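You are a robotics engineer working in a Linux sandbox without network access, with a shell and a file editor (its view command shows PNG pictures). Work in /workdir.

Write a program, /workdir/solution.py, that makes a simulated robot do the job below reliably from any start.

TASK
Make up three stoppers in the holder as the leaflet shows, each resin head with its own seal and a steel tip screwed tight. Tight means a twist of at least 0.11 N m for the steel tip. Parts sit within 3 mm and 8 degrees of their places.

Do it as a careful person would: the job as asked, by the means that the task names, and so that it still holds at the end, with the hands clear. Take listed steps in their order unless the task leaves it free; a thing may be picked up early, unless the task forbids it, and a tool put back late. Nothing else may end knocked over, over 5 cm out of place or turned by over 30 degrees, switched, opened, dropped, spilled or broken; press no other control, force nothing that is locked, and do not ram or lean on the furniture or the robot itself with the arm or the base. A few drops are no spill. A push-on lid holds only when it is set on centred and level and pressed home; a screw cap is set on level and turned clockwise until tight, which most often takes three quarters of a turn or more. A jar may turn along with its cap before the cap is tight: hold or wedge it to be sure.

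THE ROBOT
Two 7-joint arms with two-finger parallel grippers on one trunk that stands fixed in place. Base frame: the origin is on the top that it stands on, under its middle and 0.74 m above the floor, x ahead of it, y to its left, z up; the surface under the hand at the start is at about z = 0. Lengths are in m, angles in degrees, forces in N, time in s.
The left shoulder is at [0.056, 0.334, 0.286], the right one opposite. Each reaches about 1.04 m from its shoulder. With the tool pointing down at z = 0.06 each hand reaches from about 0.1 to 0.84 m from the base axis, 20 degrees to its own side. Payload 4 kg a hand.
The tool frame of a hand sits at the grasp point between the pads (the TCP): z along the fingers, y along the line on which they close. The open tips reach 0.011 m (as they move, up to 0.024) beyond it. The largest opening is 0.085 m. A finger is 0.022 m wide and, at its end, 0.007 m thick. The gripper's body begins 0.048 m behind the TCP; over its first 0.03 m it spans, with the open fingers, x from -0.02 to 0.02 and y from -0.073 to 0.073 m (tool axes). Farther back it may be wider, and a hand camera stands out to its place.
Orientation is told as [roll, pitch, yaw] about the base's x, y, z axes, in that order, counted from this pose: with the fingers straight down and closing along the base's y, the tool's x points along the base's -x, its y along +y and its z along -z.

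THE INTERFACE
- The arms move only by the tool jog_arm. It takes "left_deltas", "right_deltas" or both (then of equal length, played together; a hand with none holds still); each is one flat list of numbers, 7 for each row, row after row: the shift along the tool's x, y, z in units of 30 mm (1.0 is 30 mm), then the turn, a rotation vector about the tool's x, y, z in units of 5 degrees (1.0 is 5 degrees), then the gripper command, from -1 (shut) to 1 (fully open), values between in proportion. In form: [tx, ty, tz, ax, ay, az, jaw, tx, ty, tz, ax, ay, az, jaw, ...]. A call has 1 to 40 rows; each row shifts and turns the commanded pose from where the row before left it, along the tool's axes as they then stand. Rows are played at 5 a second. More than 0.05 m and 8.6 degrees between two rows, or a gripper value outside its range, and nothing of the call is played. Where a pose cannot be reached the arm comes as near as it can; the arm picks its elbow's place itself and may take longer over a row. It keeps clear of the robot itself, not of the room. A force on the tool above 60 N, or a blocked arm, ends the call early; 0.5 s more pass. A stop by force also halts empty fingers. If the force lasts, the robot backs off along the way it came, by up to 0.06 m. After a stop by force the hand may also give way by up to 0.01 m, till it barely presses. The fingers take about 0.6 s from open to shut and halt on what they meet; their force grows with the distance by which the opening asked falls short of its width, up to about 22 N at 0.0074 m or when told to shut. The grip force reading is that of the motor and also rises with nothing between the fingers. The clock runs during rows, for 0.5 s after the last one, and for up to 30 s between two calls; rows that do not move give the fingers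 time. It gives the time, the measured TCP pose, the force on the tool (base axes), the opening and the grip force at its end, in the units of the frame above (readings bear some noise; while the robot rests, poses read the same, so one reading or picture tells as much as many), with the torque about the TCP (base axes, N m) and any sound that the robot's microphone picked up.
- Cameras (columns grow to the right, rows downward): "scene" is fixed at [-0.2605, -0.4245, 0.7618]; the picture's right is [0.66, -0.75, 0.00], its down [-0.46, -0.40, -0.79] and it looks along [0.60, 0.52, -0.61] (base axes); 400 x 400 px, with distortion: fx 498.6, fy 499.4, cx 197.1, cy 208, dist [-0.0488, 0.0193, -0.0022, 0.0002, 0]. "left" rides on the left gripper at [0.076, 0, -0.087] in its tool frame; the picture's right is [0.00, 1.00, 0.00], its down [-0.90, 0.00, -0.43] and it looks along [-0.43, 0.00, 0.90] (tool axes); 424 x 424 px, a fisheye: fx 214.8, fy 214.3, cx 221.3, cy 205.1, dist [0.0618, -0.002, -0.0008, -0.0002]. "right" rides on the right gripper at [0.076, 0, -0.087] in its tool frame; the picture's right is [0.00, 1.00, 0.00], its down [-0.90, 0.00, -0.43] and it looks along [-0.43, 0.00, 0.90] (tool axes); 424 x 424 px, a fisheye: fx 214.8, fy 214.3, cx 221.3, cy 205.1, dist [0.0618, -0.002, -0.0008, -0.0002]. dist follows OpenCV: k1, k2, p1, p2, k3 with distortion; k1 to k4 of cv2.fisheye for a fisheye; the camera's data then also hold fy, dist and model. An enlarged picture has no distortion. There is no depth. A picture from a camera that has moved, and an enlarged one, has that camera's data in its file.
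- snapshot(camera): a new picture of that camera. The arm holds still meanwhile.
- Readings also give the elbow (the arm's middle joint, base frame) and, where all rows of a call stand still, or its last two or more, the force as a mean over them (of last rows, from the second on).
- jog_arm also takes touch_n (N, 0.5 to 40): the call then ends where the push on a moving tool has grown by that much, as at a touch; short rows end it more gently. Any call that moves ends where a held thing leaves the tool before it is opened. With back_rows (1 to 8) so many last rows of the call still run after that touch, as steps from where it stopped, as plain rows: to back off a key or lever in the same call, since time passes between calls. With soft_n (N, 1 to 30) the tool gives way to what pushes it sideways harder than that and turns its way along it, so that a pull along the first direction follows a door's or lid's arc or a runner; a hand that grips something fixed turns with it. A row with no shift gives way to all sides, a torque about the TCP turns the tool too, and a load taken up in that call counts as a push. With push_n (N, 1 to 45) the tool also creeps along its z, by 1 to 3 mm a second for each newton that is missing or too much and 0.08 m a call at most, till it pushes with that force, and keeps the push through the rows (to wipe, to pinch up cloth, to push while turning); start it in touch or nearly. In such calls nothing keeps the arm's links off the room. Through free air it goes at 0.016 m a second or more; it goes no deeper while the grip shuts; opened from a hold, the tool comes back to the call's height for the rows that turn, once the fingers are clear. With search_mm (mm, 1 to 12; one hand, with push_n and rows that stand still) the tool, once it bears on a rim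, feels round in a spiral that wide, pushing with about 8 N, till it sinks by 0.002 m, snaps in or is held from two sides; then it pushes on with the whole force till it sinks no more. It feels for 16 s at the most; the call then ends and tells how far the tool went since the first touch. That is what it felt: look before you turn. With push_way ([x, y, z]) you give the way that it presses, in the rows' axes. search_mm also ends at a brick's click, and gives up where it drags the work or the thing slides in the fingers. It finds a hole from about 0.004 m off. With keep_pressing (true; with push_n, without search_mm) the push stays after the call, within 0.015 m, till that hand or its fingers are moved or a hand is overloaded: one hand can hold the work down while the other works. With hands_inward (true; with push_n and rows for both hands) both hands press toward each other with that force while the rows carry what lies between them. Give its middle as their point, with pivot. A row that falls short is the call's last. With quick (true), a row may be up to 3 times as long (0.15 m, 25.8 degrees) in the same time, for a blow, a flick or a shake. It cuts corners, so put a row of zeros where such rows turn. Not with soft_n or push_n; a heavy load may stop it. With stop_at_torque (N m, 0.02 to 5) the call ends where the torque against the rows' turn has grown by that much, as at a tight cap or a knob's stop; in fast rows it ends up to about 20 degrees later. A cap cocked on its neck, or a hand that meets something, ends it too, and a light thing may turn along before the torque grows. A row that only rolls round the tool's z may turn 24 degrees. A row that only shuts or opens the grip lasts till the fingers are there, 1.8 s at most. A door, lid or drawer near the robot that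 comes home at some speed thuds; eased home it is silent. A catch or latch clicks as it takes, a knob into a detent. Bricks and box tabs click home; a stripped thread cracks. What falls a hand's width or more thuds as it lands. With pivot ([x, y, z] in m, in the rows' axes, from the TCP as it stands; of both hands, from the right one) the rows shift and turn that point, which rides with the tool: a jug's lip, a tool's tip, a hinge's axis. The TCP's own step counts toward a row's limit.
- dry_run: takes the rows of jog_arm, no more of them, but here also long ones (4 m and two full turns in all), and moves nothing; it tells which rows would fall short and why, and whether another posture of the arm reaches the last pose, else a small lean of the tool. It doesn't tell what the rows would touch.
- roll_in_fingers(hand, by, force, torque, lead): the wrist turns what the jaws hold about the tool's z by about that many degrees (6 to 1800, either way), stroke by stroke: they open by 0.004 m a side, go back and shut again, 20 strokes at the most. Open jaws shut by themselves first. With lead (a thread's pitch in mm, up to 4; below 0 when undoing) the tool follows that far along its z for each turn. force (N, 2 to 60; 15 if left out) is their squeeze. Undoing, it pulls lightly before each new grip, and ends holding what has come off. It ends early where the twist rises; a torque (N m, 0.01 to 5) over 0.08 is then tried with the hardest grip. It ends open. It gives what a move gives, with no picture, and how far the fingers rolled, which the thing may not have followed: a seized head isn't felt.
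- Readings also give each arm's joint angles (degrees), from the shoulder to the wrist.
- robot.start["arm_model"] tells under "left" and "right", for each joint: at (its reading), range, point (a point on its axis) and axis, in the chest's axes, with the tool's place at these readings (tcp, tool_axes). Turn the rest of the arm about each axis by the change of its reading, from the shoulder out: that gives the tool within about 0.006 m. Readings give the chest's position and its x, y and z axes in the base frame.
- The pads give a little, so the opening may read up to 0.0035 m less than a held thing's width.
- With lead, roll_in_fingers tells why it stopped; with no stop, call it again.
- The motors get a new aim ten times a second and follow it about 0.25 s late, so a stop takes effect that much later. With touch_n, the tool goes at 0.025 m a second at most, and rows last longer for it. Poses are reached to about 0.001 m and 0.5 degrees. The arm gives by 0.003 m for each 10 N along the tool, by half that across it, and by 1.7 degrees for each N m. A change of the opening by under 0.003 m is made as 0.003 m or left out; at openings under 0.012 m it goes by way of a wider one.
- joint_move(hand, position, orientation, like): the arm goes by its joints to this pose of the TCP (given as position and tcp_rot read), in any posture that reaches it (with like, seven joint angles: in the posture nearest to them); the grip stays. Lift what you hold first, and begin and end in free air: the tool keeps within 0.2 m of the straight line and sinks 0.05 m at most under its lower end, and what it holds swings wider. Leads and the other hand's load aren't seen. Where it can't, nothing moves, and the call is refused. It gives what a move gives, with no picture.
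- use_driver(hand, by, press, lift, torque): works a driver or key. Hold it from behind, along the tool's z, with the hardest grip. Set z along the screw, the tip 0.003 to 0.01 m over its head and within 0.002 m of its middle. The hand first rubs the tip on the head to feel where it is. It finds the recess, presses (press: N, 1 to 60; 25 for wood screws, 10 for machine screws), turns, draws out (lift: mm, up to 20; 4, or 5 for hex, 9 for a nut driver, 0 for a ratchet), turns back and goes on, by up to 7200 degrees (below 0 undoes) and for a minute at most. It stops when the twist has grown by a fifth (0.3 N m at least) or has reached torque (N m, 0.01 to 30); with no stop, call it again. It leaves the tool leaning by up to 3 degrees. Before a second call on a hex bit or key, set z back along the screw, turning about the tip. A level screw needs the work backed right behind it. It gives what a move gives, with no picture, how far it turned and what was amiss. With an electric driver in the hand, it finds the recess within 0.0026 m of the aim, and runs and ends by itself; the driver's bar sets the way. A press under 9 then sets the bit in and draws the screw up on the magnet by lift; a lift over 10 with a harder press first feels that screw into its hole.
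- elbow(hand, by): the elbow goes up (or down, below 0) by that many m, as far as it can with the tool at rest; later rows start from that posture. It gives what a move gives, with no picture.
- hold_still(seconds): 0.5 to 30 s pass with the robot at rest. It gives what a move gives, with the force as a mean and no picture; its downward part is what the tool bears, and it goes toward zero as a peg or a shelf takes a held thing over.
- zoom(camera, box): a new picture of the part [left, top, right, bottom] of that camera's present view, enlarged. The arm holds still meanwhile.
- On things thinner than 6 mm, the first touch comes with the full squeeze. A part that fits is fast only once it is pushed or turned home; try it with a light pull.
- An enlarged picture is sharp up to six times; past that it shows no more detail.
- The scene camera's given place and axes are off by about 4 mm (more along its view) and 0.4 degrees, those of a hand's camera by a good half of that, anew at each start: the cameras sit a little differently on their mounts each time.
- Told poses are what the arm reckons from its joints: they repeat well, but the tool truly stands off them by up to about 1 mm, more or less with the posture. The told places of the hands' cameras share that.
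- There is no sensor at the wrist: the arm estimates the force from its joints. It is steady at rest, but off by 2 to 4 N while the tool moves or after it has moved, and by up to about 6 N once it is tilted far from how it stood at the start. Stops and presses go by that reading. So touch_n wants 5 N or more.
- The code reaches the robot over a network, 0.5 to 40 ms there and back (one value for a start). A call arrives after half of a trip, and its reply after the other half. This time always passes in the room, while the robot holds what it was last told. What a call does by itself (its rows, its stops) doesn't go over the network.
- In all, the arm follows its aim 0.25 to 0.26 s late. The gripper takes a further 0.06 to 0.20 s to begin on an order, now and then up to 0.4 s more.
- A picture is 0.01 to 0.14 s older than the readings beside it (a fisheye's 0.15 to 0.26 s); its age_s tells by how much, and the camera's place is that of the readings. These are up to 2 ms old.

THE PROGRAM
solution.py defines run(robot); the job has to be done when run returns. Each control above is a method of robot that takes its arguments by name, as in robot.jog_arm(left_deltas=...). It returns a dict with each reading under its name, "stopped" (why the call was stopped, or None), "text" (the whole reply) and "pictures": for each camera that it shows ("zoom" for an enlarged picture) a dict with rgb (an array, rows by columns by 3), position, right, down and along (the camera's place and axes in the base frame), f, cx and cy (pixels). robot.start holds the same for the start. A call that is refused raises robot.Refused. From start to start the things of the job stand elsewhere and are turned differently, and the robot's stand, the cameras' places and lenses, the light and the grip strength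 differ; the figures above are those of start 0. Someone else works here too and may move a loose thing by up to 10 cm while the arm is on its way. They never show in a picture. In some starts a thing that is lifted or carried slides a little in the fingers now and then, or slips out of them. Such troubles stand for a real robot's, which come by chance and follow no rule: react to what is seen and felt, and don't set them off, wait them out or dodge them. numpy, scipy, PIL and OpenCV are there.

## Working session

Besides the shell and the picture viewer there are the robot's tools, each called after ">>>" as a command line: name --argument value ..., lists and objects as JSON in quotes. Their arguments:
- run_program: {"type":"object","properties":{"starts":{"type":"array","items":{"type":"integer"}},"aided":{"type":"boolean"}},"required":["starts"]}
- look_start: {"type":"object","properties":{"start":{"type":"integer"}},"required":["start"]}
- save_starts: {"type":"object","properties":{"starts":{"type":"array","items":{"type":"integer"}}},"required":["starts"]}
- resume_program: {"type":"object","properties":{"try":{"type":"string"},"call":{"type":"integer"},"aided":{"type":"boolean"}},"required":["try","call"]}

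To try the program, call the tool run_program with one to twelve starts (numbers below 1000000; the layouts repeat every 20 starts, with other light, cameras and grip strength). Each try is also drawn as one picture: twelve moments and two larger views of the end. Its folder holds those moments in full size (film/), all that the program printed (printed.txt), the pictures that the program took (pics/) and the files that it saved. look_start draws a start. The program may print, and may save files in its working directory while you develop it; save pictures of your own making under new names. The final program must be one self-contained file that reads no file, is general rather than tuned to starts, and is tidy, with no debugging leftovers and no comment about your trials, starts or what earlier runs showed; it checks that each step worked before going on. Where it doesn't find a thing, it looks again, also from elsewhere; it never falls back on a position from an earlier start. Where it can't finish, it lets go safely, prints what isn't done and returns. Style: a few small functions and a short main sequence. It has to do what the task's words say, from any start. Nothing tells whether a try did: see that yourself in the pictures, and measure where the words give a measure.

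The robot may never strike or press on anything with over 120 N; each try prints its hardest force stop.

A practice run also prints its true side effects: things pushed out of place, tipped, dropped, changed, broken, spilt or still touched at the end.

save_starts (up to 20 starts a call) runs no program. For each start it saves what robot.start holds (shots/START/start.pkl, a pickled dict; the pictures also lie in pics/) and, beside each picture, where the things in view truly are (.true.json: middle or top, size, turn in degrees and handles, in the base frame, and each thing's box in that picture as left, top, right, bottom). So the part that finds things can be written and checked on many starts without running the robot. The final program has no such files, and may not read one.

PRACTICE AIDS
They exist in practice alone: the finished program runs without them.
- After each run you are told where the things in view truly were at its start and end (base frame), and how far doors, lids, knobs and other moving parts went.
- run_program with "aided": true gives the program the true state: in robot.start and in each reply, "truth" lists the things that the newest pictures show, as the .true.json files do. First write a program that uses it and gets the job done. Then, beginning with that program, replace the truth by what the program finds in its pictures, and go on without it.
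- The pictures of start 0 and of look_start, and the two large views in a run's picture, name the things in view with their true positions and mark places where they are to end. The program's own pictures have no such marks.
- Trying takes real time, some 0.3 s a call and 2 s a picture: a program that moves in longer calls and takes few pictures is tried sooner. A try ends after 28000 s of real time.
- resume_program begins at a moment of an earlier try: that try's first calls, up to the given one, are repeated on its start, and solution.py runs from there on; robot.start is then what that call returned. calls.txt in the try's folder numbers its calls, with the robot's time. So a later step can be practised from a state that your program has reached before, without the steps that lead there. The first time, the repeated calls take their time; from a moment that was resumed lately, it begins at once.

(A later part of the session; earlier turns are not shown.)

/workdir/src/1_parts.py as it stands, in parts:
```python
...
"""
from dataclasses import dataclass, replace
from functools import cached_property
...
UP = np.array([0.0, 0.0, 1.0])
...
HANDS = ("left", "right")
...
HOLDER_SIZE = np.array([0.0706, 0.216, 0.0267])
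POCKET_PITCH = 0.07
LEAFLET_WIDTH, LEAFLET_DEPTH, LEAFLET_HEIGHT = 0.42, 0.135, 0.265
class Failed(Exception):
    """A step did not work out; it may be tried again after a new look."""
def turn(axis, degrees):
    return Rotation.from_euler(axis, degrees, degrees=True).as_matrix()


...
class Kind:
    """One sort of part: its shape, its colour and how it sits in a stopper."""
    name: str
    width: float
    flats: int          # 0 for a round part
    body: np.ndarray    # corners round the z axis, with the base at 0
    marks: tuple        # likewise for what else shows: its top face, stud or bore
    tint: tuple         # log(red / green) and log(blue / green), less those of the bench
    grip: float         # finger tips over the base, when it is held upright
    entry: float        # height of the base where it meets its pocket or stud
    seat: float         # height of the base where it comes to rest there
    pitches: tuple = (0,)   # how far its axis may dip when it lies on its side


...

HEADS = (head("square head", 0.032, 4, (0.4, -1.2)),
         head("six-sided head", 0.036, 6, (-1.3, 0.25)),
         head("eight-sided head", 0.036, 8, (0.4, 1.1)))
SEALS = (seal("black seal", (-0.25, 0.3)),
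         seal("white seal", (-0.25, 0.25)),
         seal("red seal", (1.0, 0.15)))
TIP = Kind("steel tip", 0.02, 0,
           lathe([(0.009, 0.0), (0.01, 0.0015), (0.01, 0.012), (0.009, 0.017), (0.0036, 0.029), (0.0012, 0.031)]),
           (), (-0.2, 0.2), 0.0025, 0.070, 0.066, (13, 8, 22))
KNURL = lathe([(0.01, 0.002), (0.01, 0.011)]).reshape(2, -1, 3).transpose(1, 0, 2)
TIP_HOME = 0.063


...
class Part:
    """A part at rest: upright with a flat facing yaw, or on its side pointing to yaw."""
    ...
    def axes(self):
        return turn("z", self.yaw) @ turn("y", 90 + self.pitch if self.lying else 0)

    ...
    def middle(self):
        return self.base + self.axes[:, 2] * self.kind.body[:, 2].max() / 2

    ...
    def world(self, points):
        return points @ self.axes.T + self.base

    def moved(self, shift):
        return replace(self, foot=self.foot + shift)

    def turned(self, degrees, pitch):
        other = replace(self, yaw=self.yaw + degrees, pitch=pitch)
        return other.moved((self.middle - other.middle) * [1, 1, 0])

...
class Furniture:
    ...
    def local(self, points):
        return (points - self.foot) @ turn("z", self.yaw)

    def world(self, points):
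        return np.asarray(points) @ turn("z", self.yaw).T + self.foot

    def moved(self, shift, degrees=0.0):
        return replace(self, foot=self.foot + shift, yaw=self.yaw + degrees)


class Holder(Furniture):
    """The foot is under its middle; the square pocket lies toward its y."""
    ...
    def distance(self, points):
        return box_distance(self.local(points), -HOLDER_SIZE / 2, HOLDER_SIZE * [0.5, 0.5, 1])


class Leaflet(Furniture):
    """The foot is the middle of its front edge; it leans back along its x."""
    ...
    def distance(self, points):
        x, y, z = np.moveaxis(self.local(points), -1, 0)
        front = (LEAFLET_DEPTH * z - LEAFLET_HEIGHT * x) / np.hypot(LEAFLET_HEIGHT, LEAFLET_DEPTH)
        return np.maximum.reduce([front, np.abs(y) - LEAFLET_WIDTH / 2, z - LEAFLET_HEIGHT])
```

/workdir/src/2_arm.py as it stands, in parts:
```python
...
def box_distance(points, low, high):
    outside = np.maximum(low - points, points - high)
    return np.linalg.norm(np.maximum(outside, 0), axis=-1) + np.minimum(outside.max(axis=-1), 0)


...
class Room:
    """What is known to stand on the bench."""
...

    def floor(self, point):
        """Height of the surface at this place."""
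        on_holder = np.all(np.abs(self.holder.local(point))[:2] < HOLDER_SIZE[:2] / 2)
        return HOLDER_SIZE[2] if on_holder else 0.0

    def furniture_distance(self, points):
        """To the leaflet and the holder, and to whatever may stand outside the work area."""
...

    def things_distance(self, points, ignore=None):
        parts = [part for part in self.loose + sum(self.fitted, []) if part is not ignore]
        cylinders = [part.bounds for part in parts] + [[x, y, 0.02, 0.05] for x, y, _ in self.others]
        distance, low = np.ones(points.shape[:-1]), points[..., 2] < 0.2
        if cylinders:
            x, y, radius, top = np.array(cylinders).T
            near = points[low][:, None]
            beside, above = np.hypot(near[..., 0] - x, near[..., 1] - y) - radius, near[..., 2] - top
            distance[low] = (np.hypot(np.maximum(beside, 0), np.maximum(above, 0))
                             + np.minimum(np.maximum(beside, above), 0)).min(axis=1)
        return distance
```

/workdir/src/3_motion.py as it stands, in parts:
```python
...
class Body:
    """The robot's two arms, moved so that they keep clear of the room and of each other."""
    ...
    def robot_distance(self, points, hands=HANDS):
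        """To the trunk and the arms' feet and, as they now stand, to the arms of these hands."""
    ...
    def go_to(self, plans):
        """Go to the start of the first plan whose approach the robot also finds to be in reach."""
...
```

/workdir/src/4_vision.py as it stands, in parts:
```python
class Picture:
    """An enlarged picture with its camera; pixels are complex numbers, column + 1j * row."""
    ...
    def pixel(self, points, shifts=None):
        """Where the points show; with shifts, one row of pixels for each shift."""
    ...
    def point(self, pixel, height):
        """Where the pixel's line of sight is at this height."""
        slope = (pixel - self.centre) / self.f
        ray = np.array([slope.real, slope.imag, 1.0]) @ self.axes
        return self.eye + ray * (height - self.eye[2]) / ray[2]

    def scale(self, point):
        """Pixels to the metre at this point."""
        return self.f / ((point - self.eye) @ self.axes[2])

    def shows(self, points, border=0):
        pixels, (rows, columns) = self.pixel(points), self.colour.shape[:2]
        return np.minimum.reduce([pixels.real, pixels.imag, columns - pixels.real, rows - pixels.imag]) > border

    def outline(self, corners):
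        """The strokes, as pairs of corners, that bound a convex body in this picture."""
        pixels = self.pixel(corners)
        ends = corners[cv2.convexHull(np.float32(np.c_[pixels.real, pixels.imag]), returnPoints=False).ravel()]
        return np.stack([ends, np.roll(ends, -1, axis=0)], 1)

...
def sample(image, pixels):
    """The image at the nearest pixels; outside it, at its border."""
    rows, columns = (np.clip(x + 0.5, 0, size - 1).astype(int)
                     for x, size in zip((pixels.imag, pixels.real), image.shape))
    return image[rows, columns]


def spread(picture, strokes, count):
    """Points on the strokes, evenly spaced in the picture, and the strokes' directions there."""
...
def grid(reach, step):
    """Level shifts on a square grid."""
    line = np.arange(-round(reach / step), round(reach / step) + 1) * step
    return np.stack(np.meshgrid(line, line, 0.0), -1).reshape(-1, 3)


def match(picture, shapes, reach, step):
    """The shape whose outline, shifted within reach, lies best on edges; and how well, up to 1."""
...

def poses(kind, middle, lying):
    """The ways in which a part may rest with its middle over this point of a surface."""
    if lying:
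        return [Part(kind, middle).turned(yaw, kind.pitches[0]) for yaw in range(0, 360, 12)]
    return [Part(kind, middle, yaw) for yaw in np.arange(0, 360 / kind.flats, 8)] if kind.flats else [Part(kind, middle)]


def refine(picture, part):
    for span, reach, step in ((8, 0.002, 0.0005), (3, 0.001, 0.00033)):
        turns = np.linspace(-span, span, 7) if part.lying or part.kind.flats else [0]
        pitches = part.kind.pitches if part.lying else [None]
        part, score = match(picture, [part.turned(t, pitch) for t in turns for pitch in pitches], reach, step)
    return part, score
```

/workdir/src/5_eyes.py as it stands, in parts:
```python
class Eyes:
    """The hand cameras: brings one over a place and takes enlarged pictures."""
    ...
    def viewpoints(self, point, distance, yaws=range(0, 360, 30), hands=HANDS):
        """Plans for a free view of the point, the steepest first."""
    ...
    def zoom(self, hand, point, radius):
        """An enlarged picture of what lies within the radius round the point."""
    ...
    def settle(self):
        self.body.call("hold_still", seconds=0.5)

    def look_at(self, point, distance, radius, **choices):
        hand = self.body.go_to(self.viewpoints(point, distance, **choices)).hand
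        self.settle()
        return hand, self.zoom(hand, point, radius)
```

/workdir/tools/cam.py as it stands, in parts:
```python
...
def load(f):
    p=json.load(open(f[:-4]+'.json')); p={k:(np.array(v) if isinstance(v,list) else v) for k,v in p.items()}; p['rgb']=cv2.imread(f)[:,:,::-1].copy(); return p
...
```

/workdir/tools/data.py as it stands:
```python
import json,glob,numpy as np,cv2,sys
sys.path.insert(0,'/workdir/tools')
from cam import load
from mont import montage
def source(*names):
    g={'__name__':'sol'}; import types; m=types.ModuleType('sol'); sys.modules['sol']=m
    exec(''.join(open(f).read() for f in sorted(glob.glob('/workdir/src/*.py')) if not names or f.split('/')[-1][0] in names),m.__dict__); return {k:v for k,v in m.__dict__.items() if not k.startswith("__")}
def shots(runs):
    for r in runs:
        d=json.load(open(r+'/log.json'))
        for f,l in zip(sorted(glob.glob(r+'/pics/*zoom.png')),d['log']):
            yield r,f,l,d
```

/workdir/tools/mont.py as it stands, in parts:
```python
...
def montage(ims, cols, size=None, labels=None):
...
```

View /workdir/tmp/a.png

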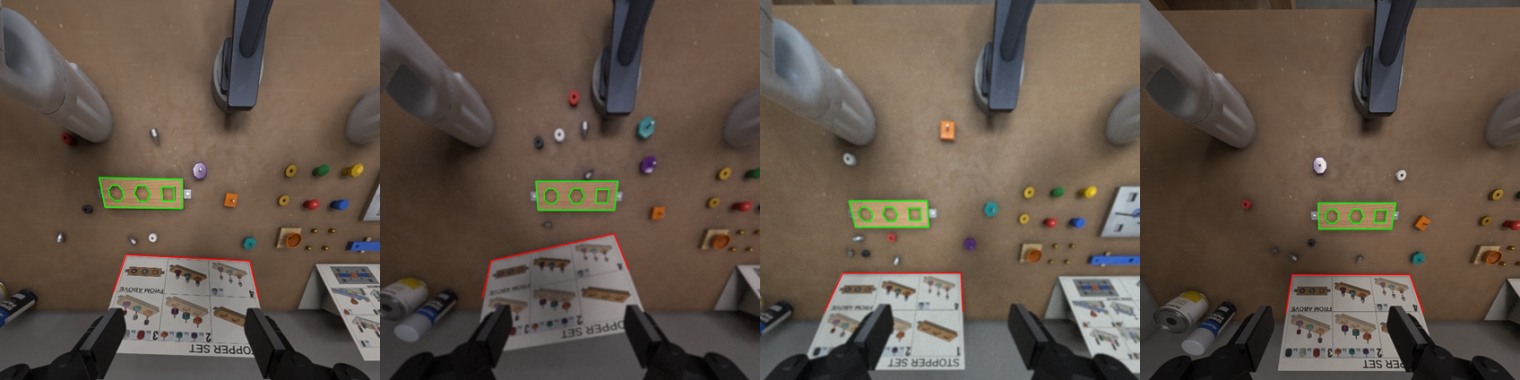

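```bash
cd /workdir; cat >> src/4_vision.py <<'EOF'


def spots(picture, scale):
    """Pixels at which something small differs from the bench round it, and by how much."""
    coded = np.uint8(np.clip((picture.colour - [4, 0, 0]) * [60, 250, 250] + 128, 0, 255))
    bench = cv2.medianBlur(coded, 2 * round(0.03 * scale) + 1)
    contrast = cv2.GaussianBlur(np.float32(coded) - bench, (0, 0), max(1, 0.0012 * scale)) / [30, 25, 25]
    contrast = cv2.GaussianBlur(np.minimum(np.linalg.norm(contrast, axis=2), 2), (0, 0), 0.005 * scale)
    peaks = contrast == cv2.dilate(contrast, np.ones((2 * round(0.012 * scale) + 1,) * 2))
    rows, columns = np.nonzero(peaks & (contrast > 0.2))
    order = np.argsort(-contrast[rows, columns])
    return zip((columns + 1j * rows)[order], contrast[rows, columns][order])
EOF
cat > tmp/t7.py <<'EOF'
import sys,time,pickle; sys.path.insert(0,'tools'); sys.path.insert(0,'tmp')
from t1 import *
globals().update(source('1','2','3','4'))
class R: start=pickle.load(open('shots/1/start.pkl','rb'))
ims=[]; true=[]; false=[]
for r,f,l,d in shots(['runs/011_start1','runs/011_start8','runs/011_start17']):
    if l!='tile': continue
    room=Room(); body=Body(R,room); room.holder=Holder(np.array(d['holder']),0)
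    L=[t for t in d['truth'] if t['name']=='leaflet'][0]; yaw=L['yaw']+90; room.leaflet=Leaflet(np.array([*L['centre'][:2],0])-turn('z',yaw)@[0.0965,0,0],yaw)
    pic=Picture(load(f),np.zeros(3)); c=pic.point(212+212j,0.0); im=cv2.imread(f)
    for px,v in spots(pic,pic.scale(c)):
        p=pic.point(px,0.013); line=p+np.linspace(0,.5,25)[:,None]*(pic.eye-p)
        gap=min(room.holder.distance(line).min(),room.leaflet.distance(line).min(),body.robot_distance(line,()).min())
        T=min(d['truth'],key=lambda t:np.linalg.norm(np.array(t['centre'])[:2]-p[:2])); e=np.linalg.norm(np.array(T['centre'])[:2]-p[:2])
        if e<0.025: true.append((round(float(v),2),T['name'][:6],round(e*1000),round(gap*1000)))
        elif gap>-0.005: false.append((round(float(v),2),round(gap*1000)))
        if gap>-0.005: cv2.circle(im,(int(px.real),int(px.imag)),int(v*15),(0,255,0) if e<.025 else (0,0,255),1)
    ims.append(im)
print(sorted(true)[:24], 'worst off',sorted(true,key=lambda t:-t[2])[:6]); print(sorted(false)[::-1])
cv2.imwrite('tmp/a.png',montage(ims,6,260))
ch=[]
for k in range(20):
    for h in ('left','right'):
        a=np.log(cv2.imread(f'shots/{k}/pics/000_{h}.png')[60:200,130:300].astype(float)+8); ch.append([np.median(a[...,2]-a[...,1]),np.median(a[...,0]-a[...,1]),np.median(a)])
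print(np.quantile(ch,[0,.1,.5,.9,1],axis=0).round(2).tolist())
EOF
python3 tmp/t7.py
```

```text
[(0.37, 'thumb ', 17, 166), (0.7, 'steel ', 19, 68), (1.08, 'ribbed', 13, 42), (1.13, 'steel ', 17, 4), (1.63, 'steel ', 4, 37), (1.68, 'steel ', 5, 75), (1.68, 'steel ', 6, 15), (1.69, 'steel ', 5, 187), (1.7, 'steel ', 4, 45), (1.73, 'leafle', 22, -96), (1.73, 'square', 16, 100), (1.73, 'steel ', 4, 27), (1.73, 'steel ', 5, 52), (1.73, 'steel ', 7, 37), (1.74, 'steel ', 9, 93), (1.75, 'square', 10, 51), (1.75, 'steel ', 6, 51), (1.77, 'steel ', 5, 50), (1.78, 'ribbed', 8, 67), (1.78, 'square', 12, 59), (1.78, 'steel ', 5, 39), (1.79, 'pourin', 15, 204), (1.81, 'pourin', 15, 151), (1.81, 'steel ', 8, 77)] worst off [(1.73, 'leafle', 22, -96), (0.7, 'steel ', 19, 68), (0.37, 'thumb ', 17, 166), (1.13, 'steel ', 17, 4), (1.73, 'square', 16, 100), (1.91, 'square', 16, 91)]
[(2.0, 85), (1.99, 15), (1.99, 12), (1.99, 9), (1.95, 14), (1.95, 13), (1.94, 15), (1.93, 14), (1.93, 8), (1.93, 8), (1.93, -1), (1.92, -1), (1.91, 16), (1.91, 10), (1.9, 0), (1.88, 19), (1.88, 8), (1.87, -4), (1.85, -1), (1.84, 0), (1.82, 10), (1.81, 8), (1.8, 11), (1.79, 9), (1.78, 1), (1.77, 11), (1.76, 12), (1.75, 3), (1.75, -2), (1.74, 0), (1.73, 6), (1.73, 1), (1.73, 0), (1.72, 1), (1.72, 0), (1.71, 5), (1.71, 0), (1.7, 7), (1.7, 6), (1.7, 5), (1.7, 5), (1.7, 0), (1.68, 3), (1.67, 2), (1.67, 1), (1.64, 2), (1.64, 1), (1.62, -1), (1.61, -5), (1.59, 2), (1.57, 3), (1.56, 68), (1.56, 4), (1.55, 1), (1.54, 3), (1.52, 190), (1.52, 4), (1.48, 4), (1.48, -2), (1.46, 3), (1.43, 118), (1.42, 195), (1.42, -4), (1.38, -1), (1.37, 139), (1.37, 0), (1.37, -2), (1.35, 103), (1.35, 4), (1.34, 18), (1.34, 7), (1.34, 2), (1.34, 2), (1.32, 150), (1.32, 4), (1.3, 3), (1.26, 3), (1.25, 8), (1.23, -2), (1.22, 0), (1.21, 88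), (1.21, 5), (1.19, 6), (1.17, 108), (1.09, -2), (1.08, 0), (1.07, 1), (1.07, -4), (1.05, 146), (1.03, -4), (1.01, -4), (0.99, -4), (0.97, -4), (0.95, -4), (0.93, -5), (0.92, 50), (0.91, 4), (0.91, -4), (0.89, 2), (0.89, -3), (0.89, -5), (0.88, -4), (0.87, 10), (0.87, -5), (0.85, 3), (0.81, -4), (0.79, 11), (0.78, 13), (0.77, -2), (0.71, 1), (0.69, 8), (0.68, 41), (0.68, 11), (0.66, 4), (0.66, 1), (0.6, 1), (0.57, 9), (0.55, 6), (0.53, 7), (0.51, 5), (0.51, 2), (0.49, 2), (0.49, -3), (0.49, -3), (0.48, 2), (0.47, 9), (0.46, 4), (0.45, 3), (0.44, 3), (0.44, -1), (0.43, 10), (0.43, -4), (0.42, 5), (0.42, -3), (0.36, 119), (0.36, 71), (0.35, 0), (0.34, 92), (0.34, 26), (0.34, -1), (0.33, -1), (0.32, 103), (0.32, 96), (0.32, 39), (0.32, 34), (0.31, 147), (0.31, 136), (0.31, 106), (0.31, 71), (0.31, 53), (0.31, 48), (0.3, 154), (0.3, 110), (0.3, 82), (0.3, 69), (0.3, 63), (0.3, 53), (0.3, 40), (0.3, 16), (0.29, 167), (0.29, 137), (0.29, 78), (0.29, 75), (0.29, 51), (0.29, 51), (0.29, 40), (0.28, 252), (0.28, 77), (0.28, 57), (0.28, 40), (0.27, 134), (0.27, 109), (0.27, 105), (0.27, 104), (0.27, 96), (0.27, 71), (0.27, 33), (0.27, 21), (0.27, 13), (0.26, 179), (0.26, 146), (0.26, 135), (0.26, 121), (0.26, 97), (0.26, 83), (0.26, 72), (0.26, 66), (0.26, 48), (0.26, 47), (0.26, 42), (0.26, 40), (0.26, 35), (0.26, 18), (0.25, 141), (0.25, 136), (0.25, 118), (0.25, 115), (0.25, 101), (0.25, 100), (0.25, 95), (0.25, 94), (0.25, 83), (0.25, 74), (0.25, 72), (0.25, 69), (0.25, 68), (0.25, 68), (0.25, 57), (0.25, 50), (0.25, 47), (0.25, 42), (0.25, 20), (0.25, -1), (0.24, 156), (0.24, 137), (0.24, 132), (0.24, 106), (0.24, 93), (0.24, 66), (0.24, 64), (0.24, 60), (0.24, 59), (0.24, 51), (0.24, 50), (0.24, 49), (0.24, 49), (0.24, 48), (0.24, 48), (0.24, 46), (0.24, 31), (0.23, 166), (0.23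, 165), (0.23, 148), (0.23, 112), (0.23, 98), (0.23, 97), (0.23, 88), (0.23, 85), (0.23, 75), (0.23, 72), (0.23, 69), (0.23, 68), (0.23, 60), (0.23, 59), (0.23, 57), (0.23, 54), (0.23, 53), (0.23, 43), (0.23, 42), (0.23, 40), (0.23, 33), (0.23, 30), (0.23, 28), (0.23, 28), (0.23, 15), (0.23, 7), (0.22, 147), (0.22, 143), (0.22, 115), (0.22, 109), (0.22, 108), (0.22, 105), (0.22, 98), (0.22, 98), (0.22, 94), (0.22, 93), (0.22, 83), (0.22, 81), (0.22, 79), (0.22, 79), (0.22, 78), (0.22, 77), (0.22, 68), (0.22, 39), (0.22, 38), (0.22, 33), (0.22, 31), (0.22, 30), (0.22, 30), (0.22, 25), (0.21, 246), (0.21, 183), (0.21, 165), (0.21, 151), (0.21, 139), (0.21, 134), (0.21, 126), (0.21, 123), (0.21, 116), (0.21, 105), (0.21, 98), (0.21, 93), (0.21, 90), (0.21, 89), (0.21, 87), (0.21, 86), (0.21, 85), (0.21, 84), (0.21, 77), (0.21, 77), (0.21, 76), (0.21, 61), (0.21, 56), (0.21, 48), (0.21, 47), (0.21, 47), (0.21, 39), (0.21, 38), (0.21, 37), (0.21, 31), (0.21, 23), (0.21, 16), (0.2, 166), (0.2, 164), (0.2, 159), (0.2, 134), (0.2, 128), (0.2, 112), (0.2, 103), (0.2, 96), (0.2, 92), (0.2, 92), (0.2, 91), (0.2, 90), (0.2, 80), (0.2, 72), (0.2, 65), (0.2, 62), (0.2, 55), (0.2, 54), (0.2, 52), (0.2, 50), (0.2, 29), (0.2, 22)]
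[[0.03, -0.29, 4.34], [0.13, -0.24, 4.52], [0.19, -0.19, 4.75], [0.24, -0.15, 4.96], [0.3, -0.03, 5.18]]
```

View /workdir/tmp/a.png

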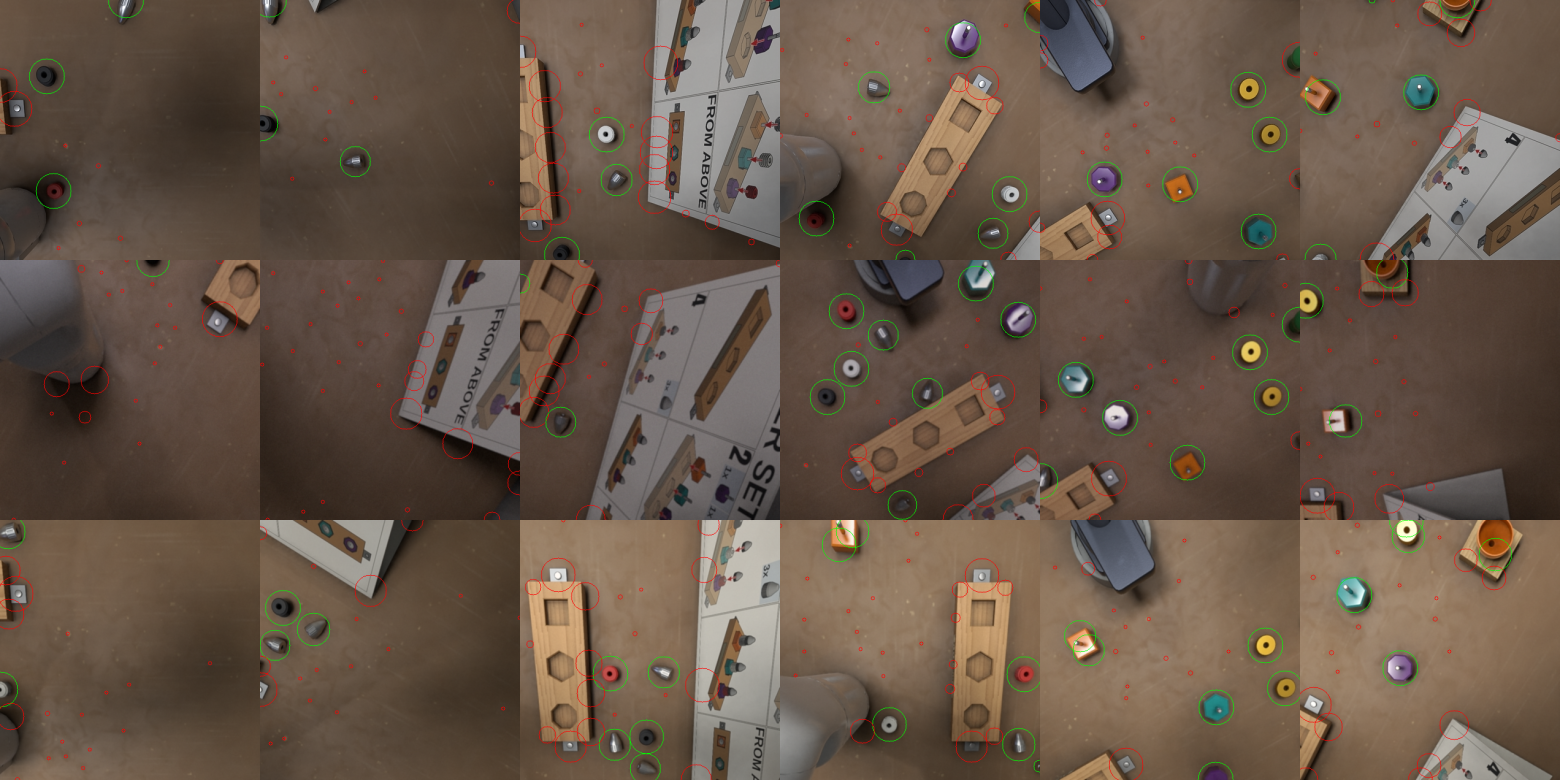

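```bash
cd /workdir; python3 - <<'EOF'
s=open('src/1_parts.py').read()
s=s.replace("    tint: tuple         # log(red / green) and log(blue / green), less those of the bench\n","    tint: tuple         # log of its brightness over the bench's, of red / green and of blue / green\n")
s=s.replace('(0.4, -1.2))','(0.1, 0.58, -1.1))').replace('(-1.3, 0.25))','(0.0, -1.05, 0.02))').replace('(0.4, 1.1))','(0.1, 0.52, 0.7))')
s=s.replace('(-0.25, 0.3))','(-0.55, 0.02, 0.02))').replace('(-0.25, 0.25))','(0.75, 0.01, 0.0))').replace('(1.0, 0.15))','(-0.1, 1.15, -0.05))').replace('(), (-0.2, 0.2),','(), (-0.2, 0.2, -0.2),')
s=s.replace('''        return box_distance(self.local(points), -HOLDER_SIZE / 2, HOLDER_SIZE * [0.5, 0.5, 1])
''','''        return np.minimum(*(box_distance(self.local(points), -size / 2, size * [0.5, 0.5, 1])
                            for size in (HOLDER_SIZE, HOLDER_TABS)))
''')
s=s.replace('POCKET_PITCH =','HOLDER_TABS = np.array([0.024, 0.258, 0.005])\nPOCKET_PITCH =')
s=s.replace('TIP_HOME = 0.063\n','STOPPERS = tuple(zip(HEADS, SEALS, [TIP] * 3))\n')
open('src/1_parts.py','w').write(s)

s=open('src/2_arm.py').read()
s=s.replace('''    def things_distance(self, points, ignore=None):
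        parts = [part for part in self.loose + sum(self.fitted, []) if part is not ignore]''','''    def missing(self):
        """The kinds of which too few are known."""
        wanted, known = sum(STOPPERS, ()), [part.kind for part in self.parts()]
        return [kind for kind in set(wanted) if known.count(kind) < wanted.count(kind)]

    def parts(self):
        return self.loose + sum(self.fitted, [])

    def things_distance(self, points, ignore=()):
        parts = [part for part in self.parts() if part not in ignore]''')
s=s.replace('''    def floor(self, point):
        """Height of the surface at this place."""
        on_holder = np.all(np.abs(self.holder.local(point))[:2] < HOLDER_SIZE[:2] / 2)
        return HOLDER_SIZE[2] if on_holder else 0.0

''','''    def bench(self, step):
        """Points all over the part of the bench that is in use and not under anything large."""
        points = self.holder.foot + grid(0.5, step)
        x, y, _ = points.T
        clear = np.minimum(self.holder.distance(points), self.leaflet.distance(points)) > 0.005
        return points[clear & (x > -0.06) & (x < self.holder.foot[0] + 0.33)]

''')
open('src/2_arm.py','w').write(s)
s=open('src/3_motion.py').read().replace('ignore=None','ignore=()'); open('src/3_motion.py','w').write(s)

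s=open('src/4_vision.py').read()
s=s[:s.index('def poses(')]+'''def poses(kind, middle, lying):
    """The ways in which a part may rest with its middle over this point of a surface."""
    if lying:
        return [Part(kind, middle).turned(yaw, kind.pitches[0]) for yaw in range(0, 360, 12)]
    return [Part(kind, middle, yaw) for yaw in (np.arange(0, 360 / kind.flats, 8) if kind.flats else [0])]


def refine(picture, part):
    for span, reach, step in ((8, 0.002, 0.0005), (3, 0.001, 0.00033)):
        turns = np.linspace(-span, span, 7) if part.lying or part.kind.flats else [0]
        pitches = part.kind.pitches if part.lying else [None]
        part, score = match(picture, [part.turned(t, pitch) for t in turns for pitch in pitches], reach, step)
    return part, score


def tint_error(picture, part):
    """How unlike its kind the part looks; glare is left out by judging its most colourful quarter."""
    rim = picture.pixel(spread(picture, picture.outline(part.world(part.kind.body)), 40)[0])
    inside, around = (sample(picture.colour, (rim.mean() + np.outer(sizes, rim - rim.mean())).ravel())
                      for sizes in (np.linspace(0.5, 0.95, 6), (1.5, 1.8, 2.1)))
    strength = np.linalg.norm(inside[:, 1:], axis=1)
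    tint = np.r_[np.median(inside[:, 0]) - np.median(around[:, 0]),
                 np.median(inside[strength >= np.quantile(strength, 0.75), 1:], axis=0)]
    return np.linalg.norm((tint - part.kind.tint) * [0.3, 1, 1])


def identify(picture, point, kinds, reach=0.014):
    """The part that rests near this point of a surface, if it is of one of these kinds."""
    found = []
    for kind in kinds:
        for lying in (False, True):
            part, score = refine(picture, match(picture, poses(kind, point, lying), reach, 0.001)[0])
            found.append((part, score - max(tint_error(picture, part) - 0.2, 0)))
    part, score = max(found, key=lambda pair: pair[1])
    return part if score > 0.38 else None


def spots(picture, cells, in_view):
    """Those cells of a square grid at which something small differs from the bench round it."""
    side, scale = round(len(cells) ** 0.5), picture.scale(cells.mean(axis=0))
    coded = np.uint8(np.clip((picture.colour - [4, 0, 0]) * [60, 250, 250] + 128, 0, 255))
    bench = cv2.medianBlur(coded, 2 * round(0.03 * scale) + 1)
    contrast = cv2.GaussianBlur(np.float32(coded) - bench, (0, 0), 0.0015 * scale) / [60, 25, 25]
    contrast = np.minimum(np.linalg.norm(sample(contrast, picture.pixel(cells)), axis=1), 2) * in_view
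    contrast = cv2.GaussianBlur(contrast.reshape(side, side), (0, 0), 2.0)
    peaks = (contrast == cv2.dilate(contrast, np.ones((7, 7)))) & (contrast > 0.5)
    return cells[peaks.ravel()][np.argsort(-contrast[peaks])]


def locate_furniture(picture):
    """The holder and the leaflet in a view of the whole bench, or None."""
    guesses = [Holder(np.array([0.3, y, 0.0]), yaw) for y in (-0.3, 0.0, 0.3) for yaw in range(-88, 90, 4)]
    holder, _ = match(picture, guesses, 0.15, 0.005)
    holder, holder_score = match(picture, [holder.moved(0, t) for t in range(-3, 4)], 0.008, 0.002)
    guesses = [Leaflet(holder.foot + [0.22, 0, 0], yaw) for yaw in range(-30, 31, 2)]
    leaflet, _ = match(picture, guesses, 0.2, 0.005)
    leaflet, leaflet_score = match(picture, [leaflet.moved(0, t / 2) for t in range(-4, 5)], 0.01, 0.002)
    return (holder, leaflet) if holder_score > 0.42 and leaflet_score > 0.5 else None


def measure_holder(picture, holder):
    """Where the holder seems to be, in depth too, and how well it matches there."""
    sight = (holder.foot - picture.eye) / np.linalg.norm(holder.foot - picture.eye)
    for turns, depth, reach, step in (([-1.5, 0, 1.5, 178.5, 180, 181.5], 0.012, 0.015, 0.001),
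                                      (np.linspace(-0.8, 0.8, 5), 0.005, 0.0015, 0.0005),
                                      (np.linspace(-0.2, 0.2, 5), 0.0015, 0.0005, 0.00025)):
        guesses = [holder.moved(d * sight, t) for t in turns for d in np.linspace(-depth, depth, 7)]
        holder, score = match(picture, guesses, reach, step)
    return holder, score


'''
open('src/4_vision.py','w').write(s)

s=open('src/5_eyes.py').read()
s=s[:s.index('    def look_at(')]+'''    def look_at(self, point, distance, radius, **choices):
        hand = self.body.go_to(self.viewpoints(point, distance, **choices)).hand
        self.settle()
        return hand, self.zoom(hand, point, radius)

    def survey(self):
        """Find the holder and the leaflet from high above, if need be from several sides."""
        for point, yaw in (((0.33, -0.1, 0), 0), ((0.3, -0.2, 0), 30), ((0.3, 0.1, 0), -30), ((0.3, -0.1, 0), 60)):
            with suppress(Failed):
                found = locate_furniture(self.look_at(np.array(point), 0.55, 0.45, yaws=(yaw,))[1])
                if found:
                    self.room.holder, self.room.leaflet = found
                    return
        raise Failed("the holder and the leaflet were not found")

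    def calibrate(self):
        """Views of the holder from round about tell its place and how each camera truly sits."""
        rows, feet, yaws = [0.25 * np.eye(8)[2:]], [np.zeros(6)], []
        for index, hand in enumerate(HANDS):
            for yaw in (0, 120, 240):
                with suppress(Failed):
                    _, picture = self.look_at(self.room.holder.foot + UP * HOLDER_SIZE[2], 0.28, 0.135,
                                              yaws=(yaw - 30, yaw, yaw + 30), hands=(hand,))
                    holder, score = measure_holder(picture, self.room.holder)
                    if score > 0.55:
                        rows.append(np.c_[np.eye(3, 2), np.kron(np.eye(2)[index], -picture.axes.T)])
                        feet.append(holder.foot)
                        yaws.append(holder.yaw)
        if len(yaws) < 2:
            raise Failed("the holder could not be measured")
        solved = np.linalg.lstsq(np.vstack(rows), np.concatenate(feet), rcond=None)[0]
        self.room.holder = Holder(np.r_[solved[:2], 0.0], np.median(yaws))
        self.offset = dict(zip(HANDS, solved[2:].reshape(2, 3)))

    def gaps(self, picture, points):
        """How closely the lines of sight to these points pass the furniture and the robot."""
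        heights = np.r_[0.002, 0.012, 0.02, 0.027, np.arange(0.04, 0.55 * picture.eye[2], 0.022)]
        shares = (heights - points[:, 2:]) / (picture.eye[2] - points[:, 2:])
        lines = points[:, None] + shares[..., None] * (picture.eye - points)[:, None]
        gaps = np.minimum.reduce([self.room.holder.distance(lines), self.room.leaflet.distance(lines) - 0.004,
                                  self.body.robot_distance(lines)]).min(axis=1)
        return np.where(picture.shows(points), gaps, -1)

    def scan(self, point, distance):
        """Bring up to date what is known to lie round a point of the bench."""
        room, raised = self.room, 0.012 * UP
        hand, picture = self.look_at(point, distance, 0.375 * distance)
        cells = point + raised + grid(0.55 * distance, 0.004)
        places = spots(picture, cells, self.gaps(picture, cells) > 0.003) - raised

        def gone(place):
            return (self.in_view(picture, place[None])[0]
                    and not np.any(np.linalg.norm((places - place)[:, :2], axis=1) < 0.02))

        room.loose = [part for part in room.loose if not gone(part.middle)]
        room.others = [place for place in room.others if not gone(place + raised)]
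        for place in places[picture.shows(places + raised, 12)]:
            if room.things_distance(place[None])[0] > 0.004:
                part = identify(self.zoom(hand, place + raised, 0.045), place, (*HEADS, *SEALS, TIP))
                if part and room.things_distance(part.middle[None])[0] > 0:
                    room.loose.append(part)
                elif not part and self.gaps(picture, place[None] + raised)[0] > 0.02:
                    room.others.append(place)
        return picture

    def in_view(self, picture, points):
        return picture.shows(points, 24) & (self.gaps(picture, points) > 0.008)

    def search(self, near, distance=0.48):
        """Scan ever farther from a point, till no part is missing or the whole bench has been seen."""
        cells = self.room.bench(0.025) + 0.012 * UP
        cells = cells[self.body.robot_distance(cells, ()) > 0.012]
        for _ in range(30):
            if not (self.room.missing() and len(cells)):
                break
            worth = np.exp(-np.linalg.norm((cells - near)[:, :2], axis=1) / 0.12)
            apart = np.linalg.norm(cells[:, None] - cells, axis=2)
            best = np.argmax((apart < 0.33 * distance) @ worth)
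            seen = apart[best] < 0.04
            with suppress(Failed):
                seen |= self.in_view(self.scan(cells[best] * [1, 1, 0], distance), cells)
            cells = cells[~seen]


'''
open('src/5_eyes.py','w').write(s)
s=open('src/1_parts.py').read().replace('from dataclasses','from contextlib import suppress\nfrom dataclasses'); open('src/1_parts.py','w').write(s)
EOF
cat > tmp/t7.py <<'EOF'
import sys,time,pickle; sys.path.insert(0,'tools'); sys.path.insert(0,'tmp')
from t1 import *
globals().update(source('1','2','3','4','5'))
class R: start=pickle.load(open('shots/1/start.pkl','rb'))
ims=[]; true=[]; false=[]
for r,f,l,d in shots(['runs/011_start1','runs/011_start8','runs/011_start17']):
    pic=Picture(load(f),np.zeros(3)); c=pic.point(212+212j,0.012); im=cv2.imread(f)
    if l.startswith('near') or l.startswith('far'):
        t0=time.process_time(); p=identify(pic,c*[1,1,0],(*HEADS,*SEALS,TIP))
        print(l.split()[-1][0]+'>'+(p.kind.name[:2]+'UL'[p.lying]+'%d'%(tint_error(pic,p)*100) if p else 'NONE'),end=' ')
    if l!='tile': continue
    room=Room(); body=Body(R,room); eyes=Eyes(body); room.holder=Holder(np.array(d['holder']),0); body.state['left_joint angles']=body.state['right_joint angles']=np.degrees(body.PARKED)
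    L=[t for t in d['truth'] if t['name']=='leaflet'][0]; yaw=L['yaw']+90; room.leaflet=Leaflet(np.array([*L['centre'][:2],0])-turn('z',yaw)@[0.0965,0,0],yaw)
    cells=c+grid(.55*.48,.004); t1=time.process_time()
    for p in spots(pic,cells,eyes.gaps(pic,cells)>0.003):
        px=pic.pixel(p); T=min(d['truth'],key=lambda t:np.linalg.norm(np.array(t['centre'])[:2]-p[:2])); e=np.linalg.norm(np.array(T['centre'])[:2]-p[:2])
        if e<0.025 and pic.shows(p,12): true.append(round(e*1000))
        cv2.circle(im,(int(px.real),int(px.imag)),18,(0,255,0) if e<.025 else (0,0,255),2)
    t2=time.process_time()-t1; ims.append(im)
print('\n',sorted(true)[-10:],time.process_time()-t0,t2)
cv2.imwrite('tmp/a.png',montage(ims,6,260))
EOF
python3 tmp/t7.py
```

```text
s>blU6 s>reU5 s>blU9 t>stL3 s>whU2 t>stL2 t>stL5 h>sqU12 h>eiU4 h>siU5 h>siU12 h>sqU5 h>eiU3 t>stL3 s>whU3 t>stL1 s>stU35 s>reU5 t>stL1 t>stL4 s>blU8 s>whU3 t>stL5 t>stL6 t>stL4 h>sqU24 h>siU28 h>eiU28 h>sqU38 h>sqU6 h>eiU3 h>siU20 t>stL5 t>stL4 s>reU7 s>whU3 t>stL4 s>blU9 t>stL7 s>blU3 s>reU7 t>stL8 t>stL3 s>whU5 h>sqU15 h>siU19 h>siU16 h>eiU12 h>siU4 h>eiU10 h>sqU8 t>stL5 s>reU7 s>whU6 s>blU4 t>stL6 t>stL4 
 [6, 7, 8, 8, 9, 9, 11, 12, 13, 19] 1.0944593109999943 0.6757583489999988
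```

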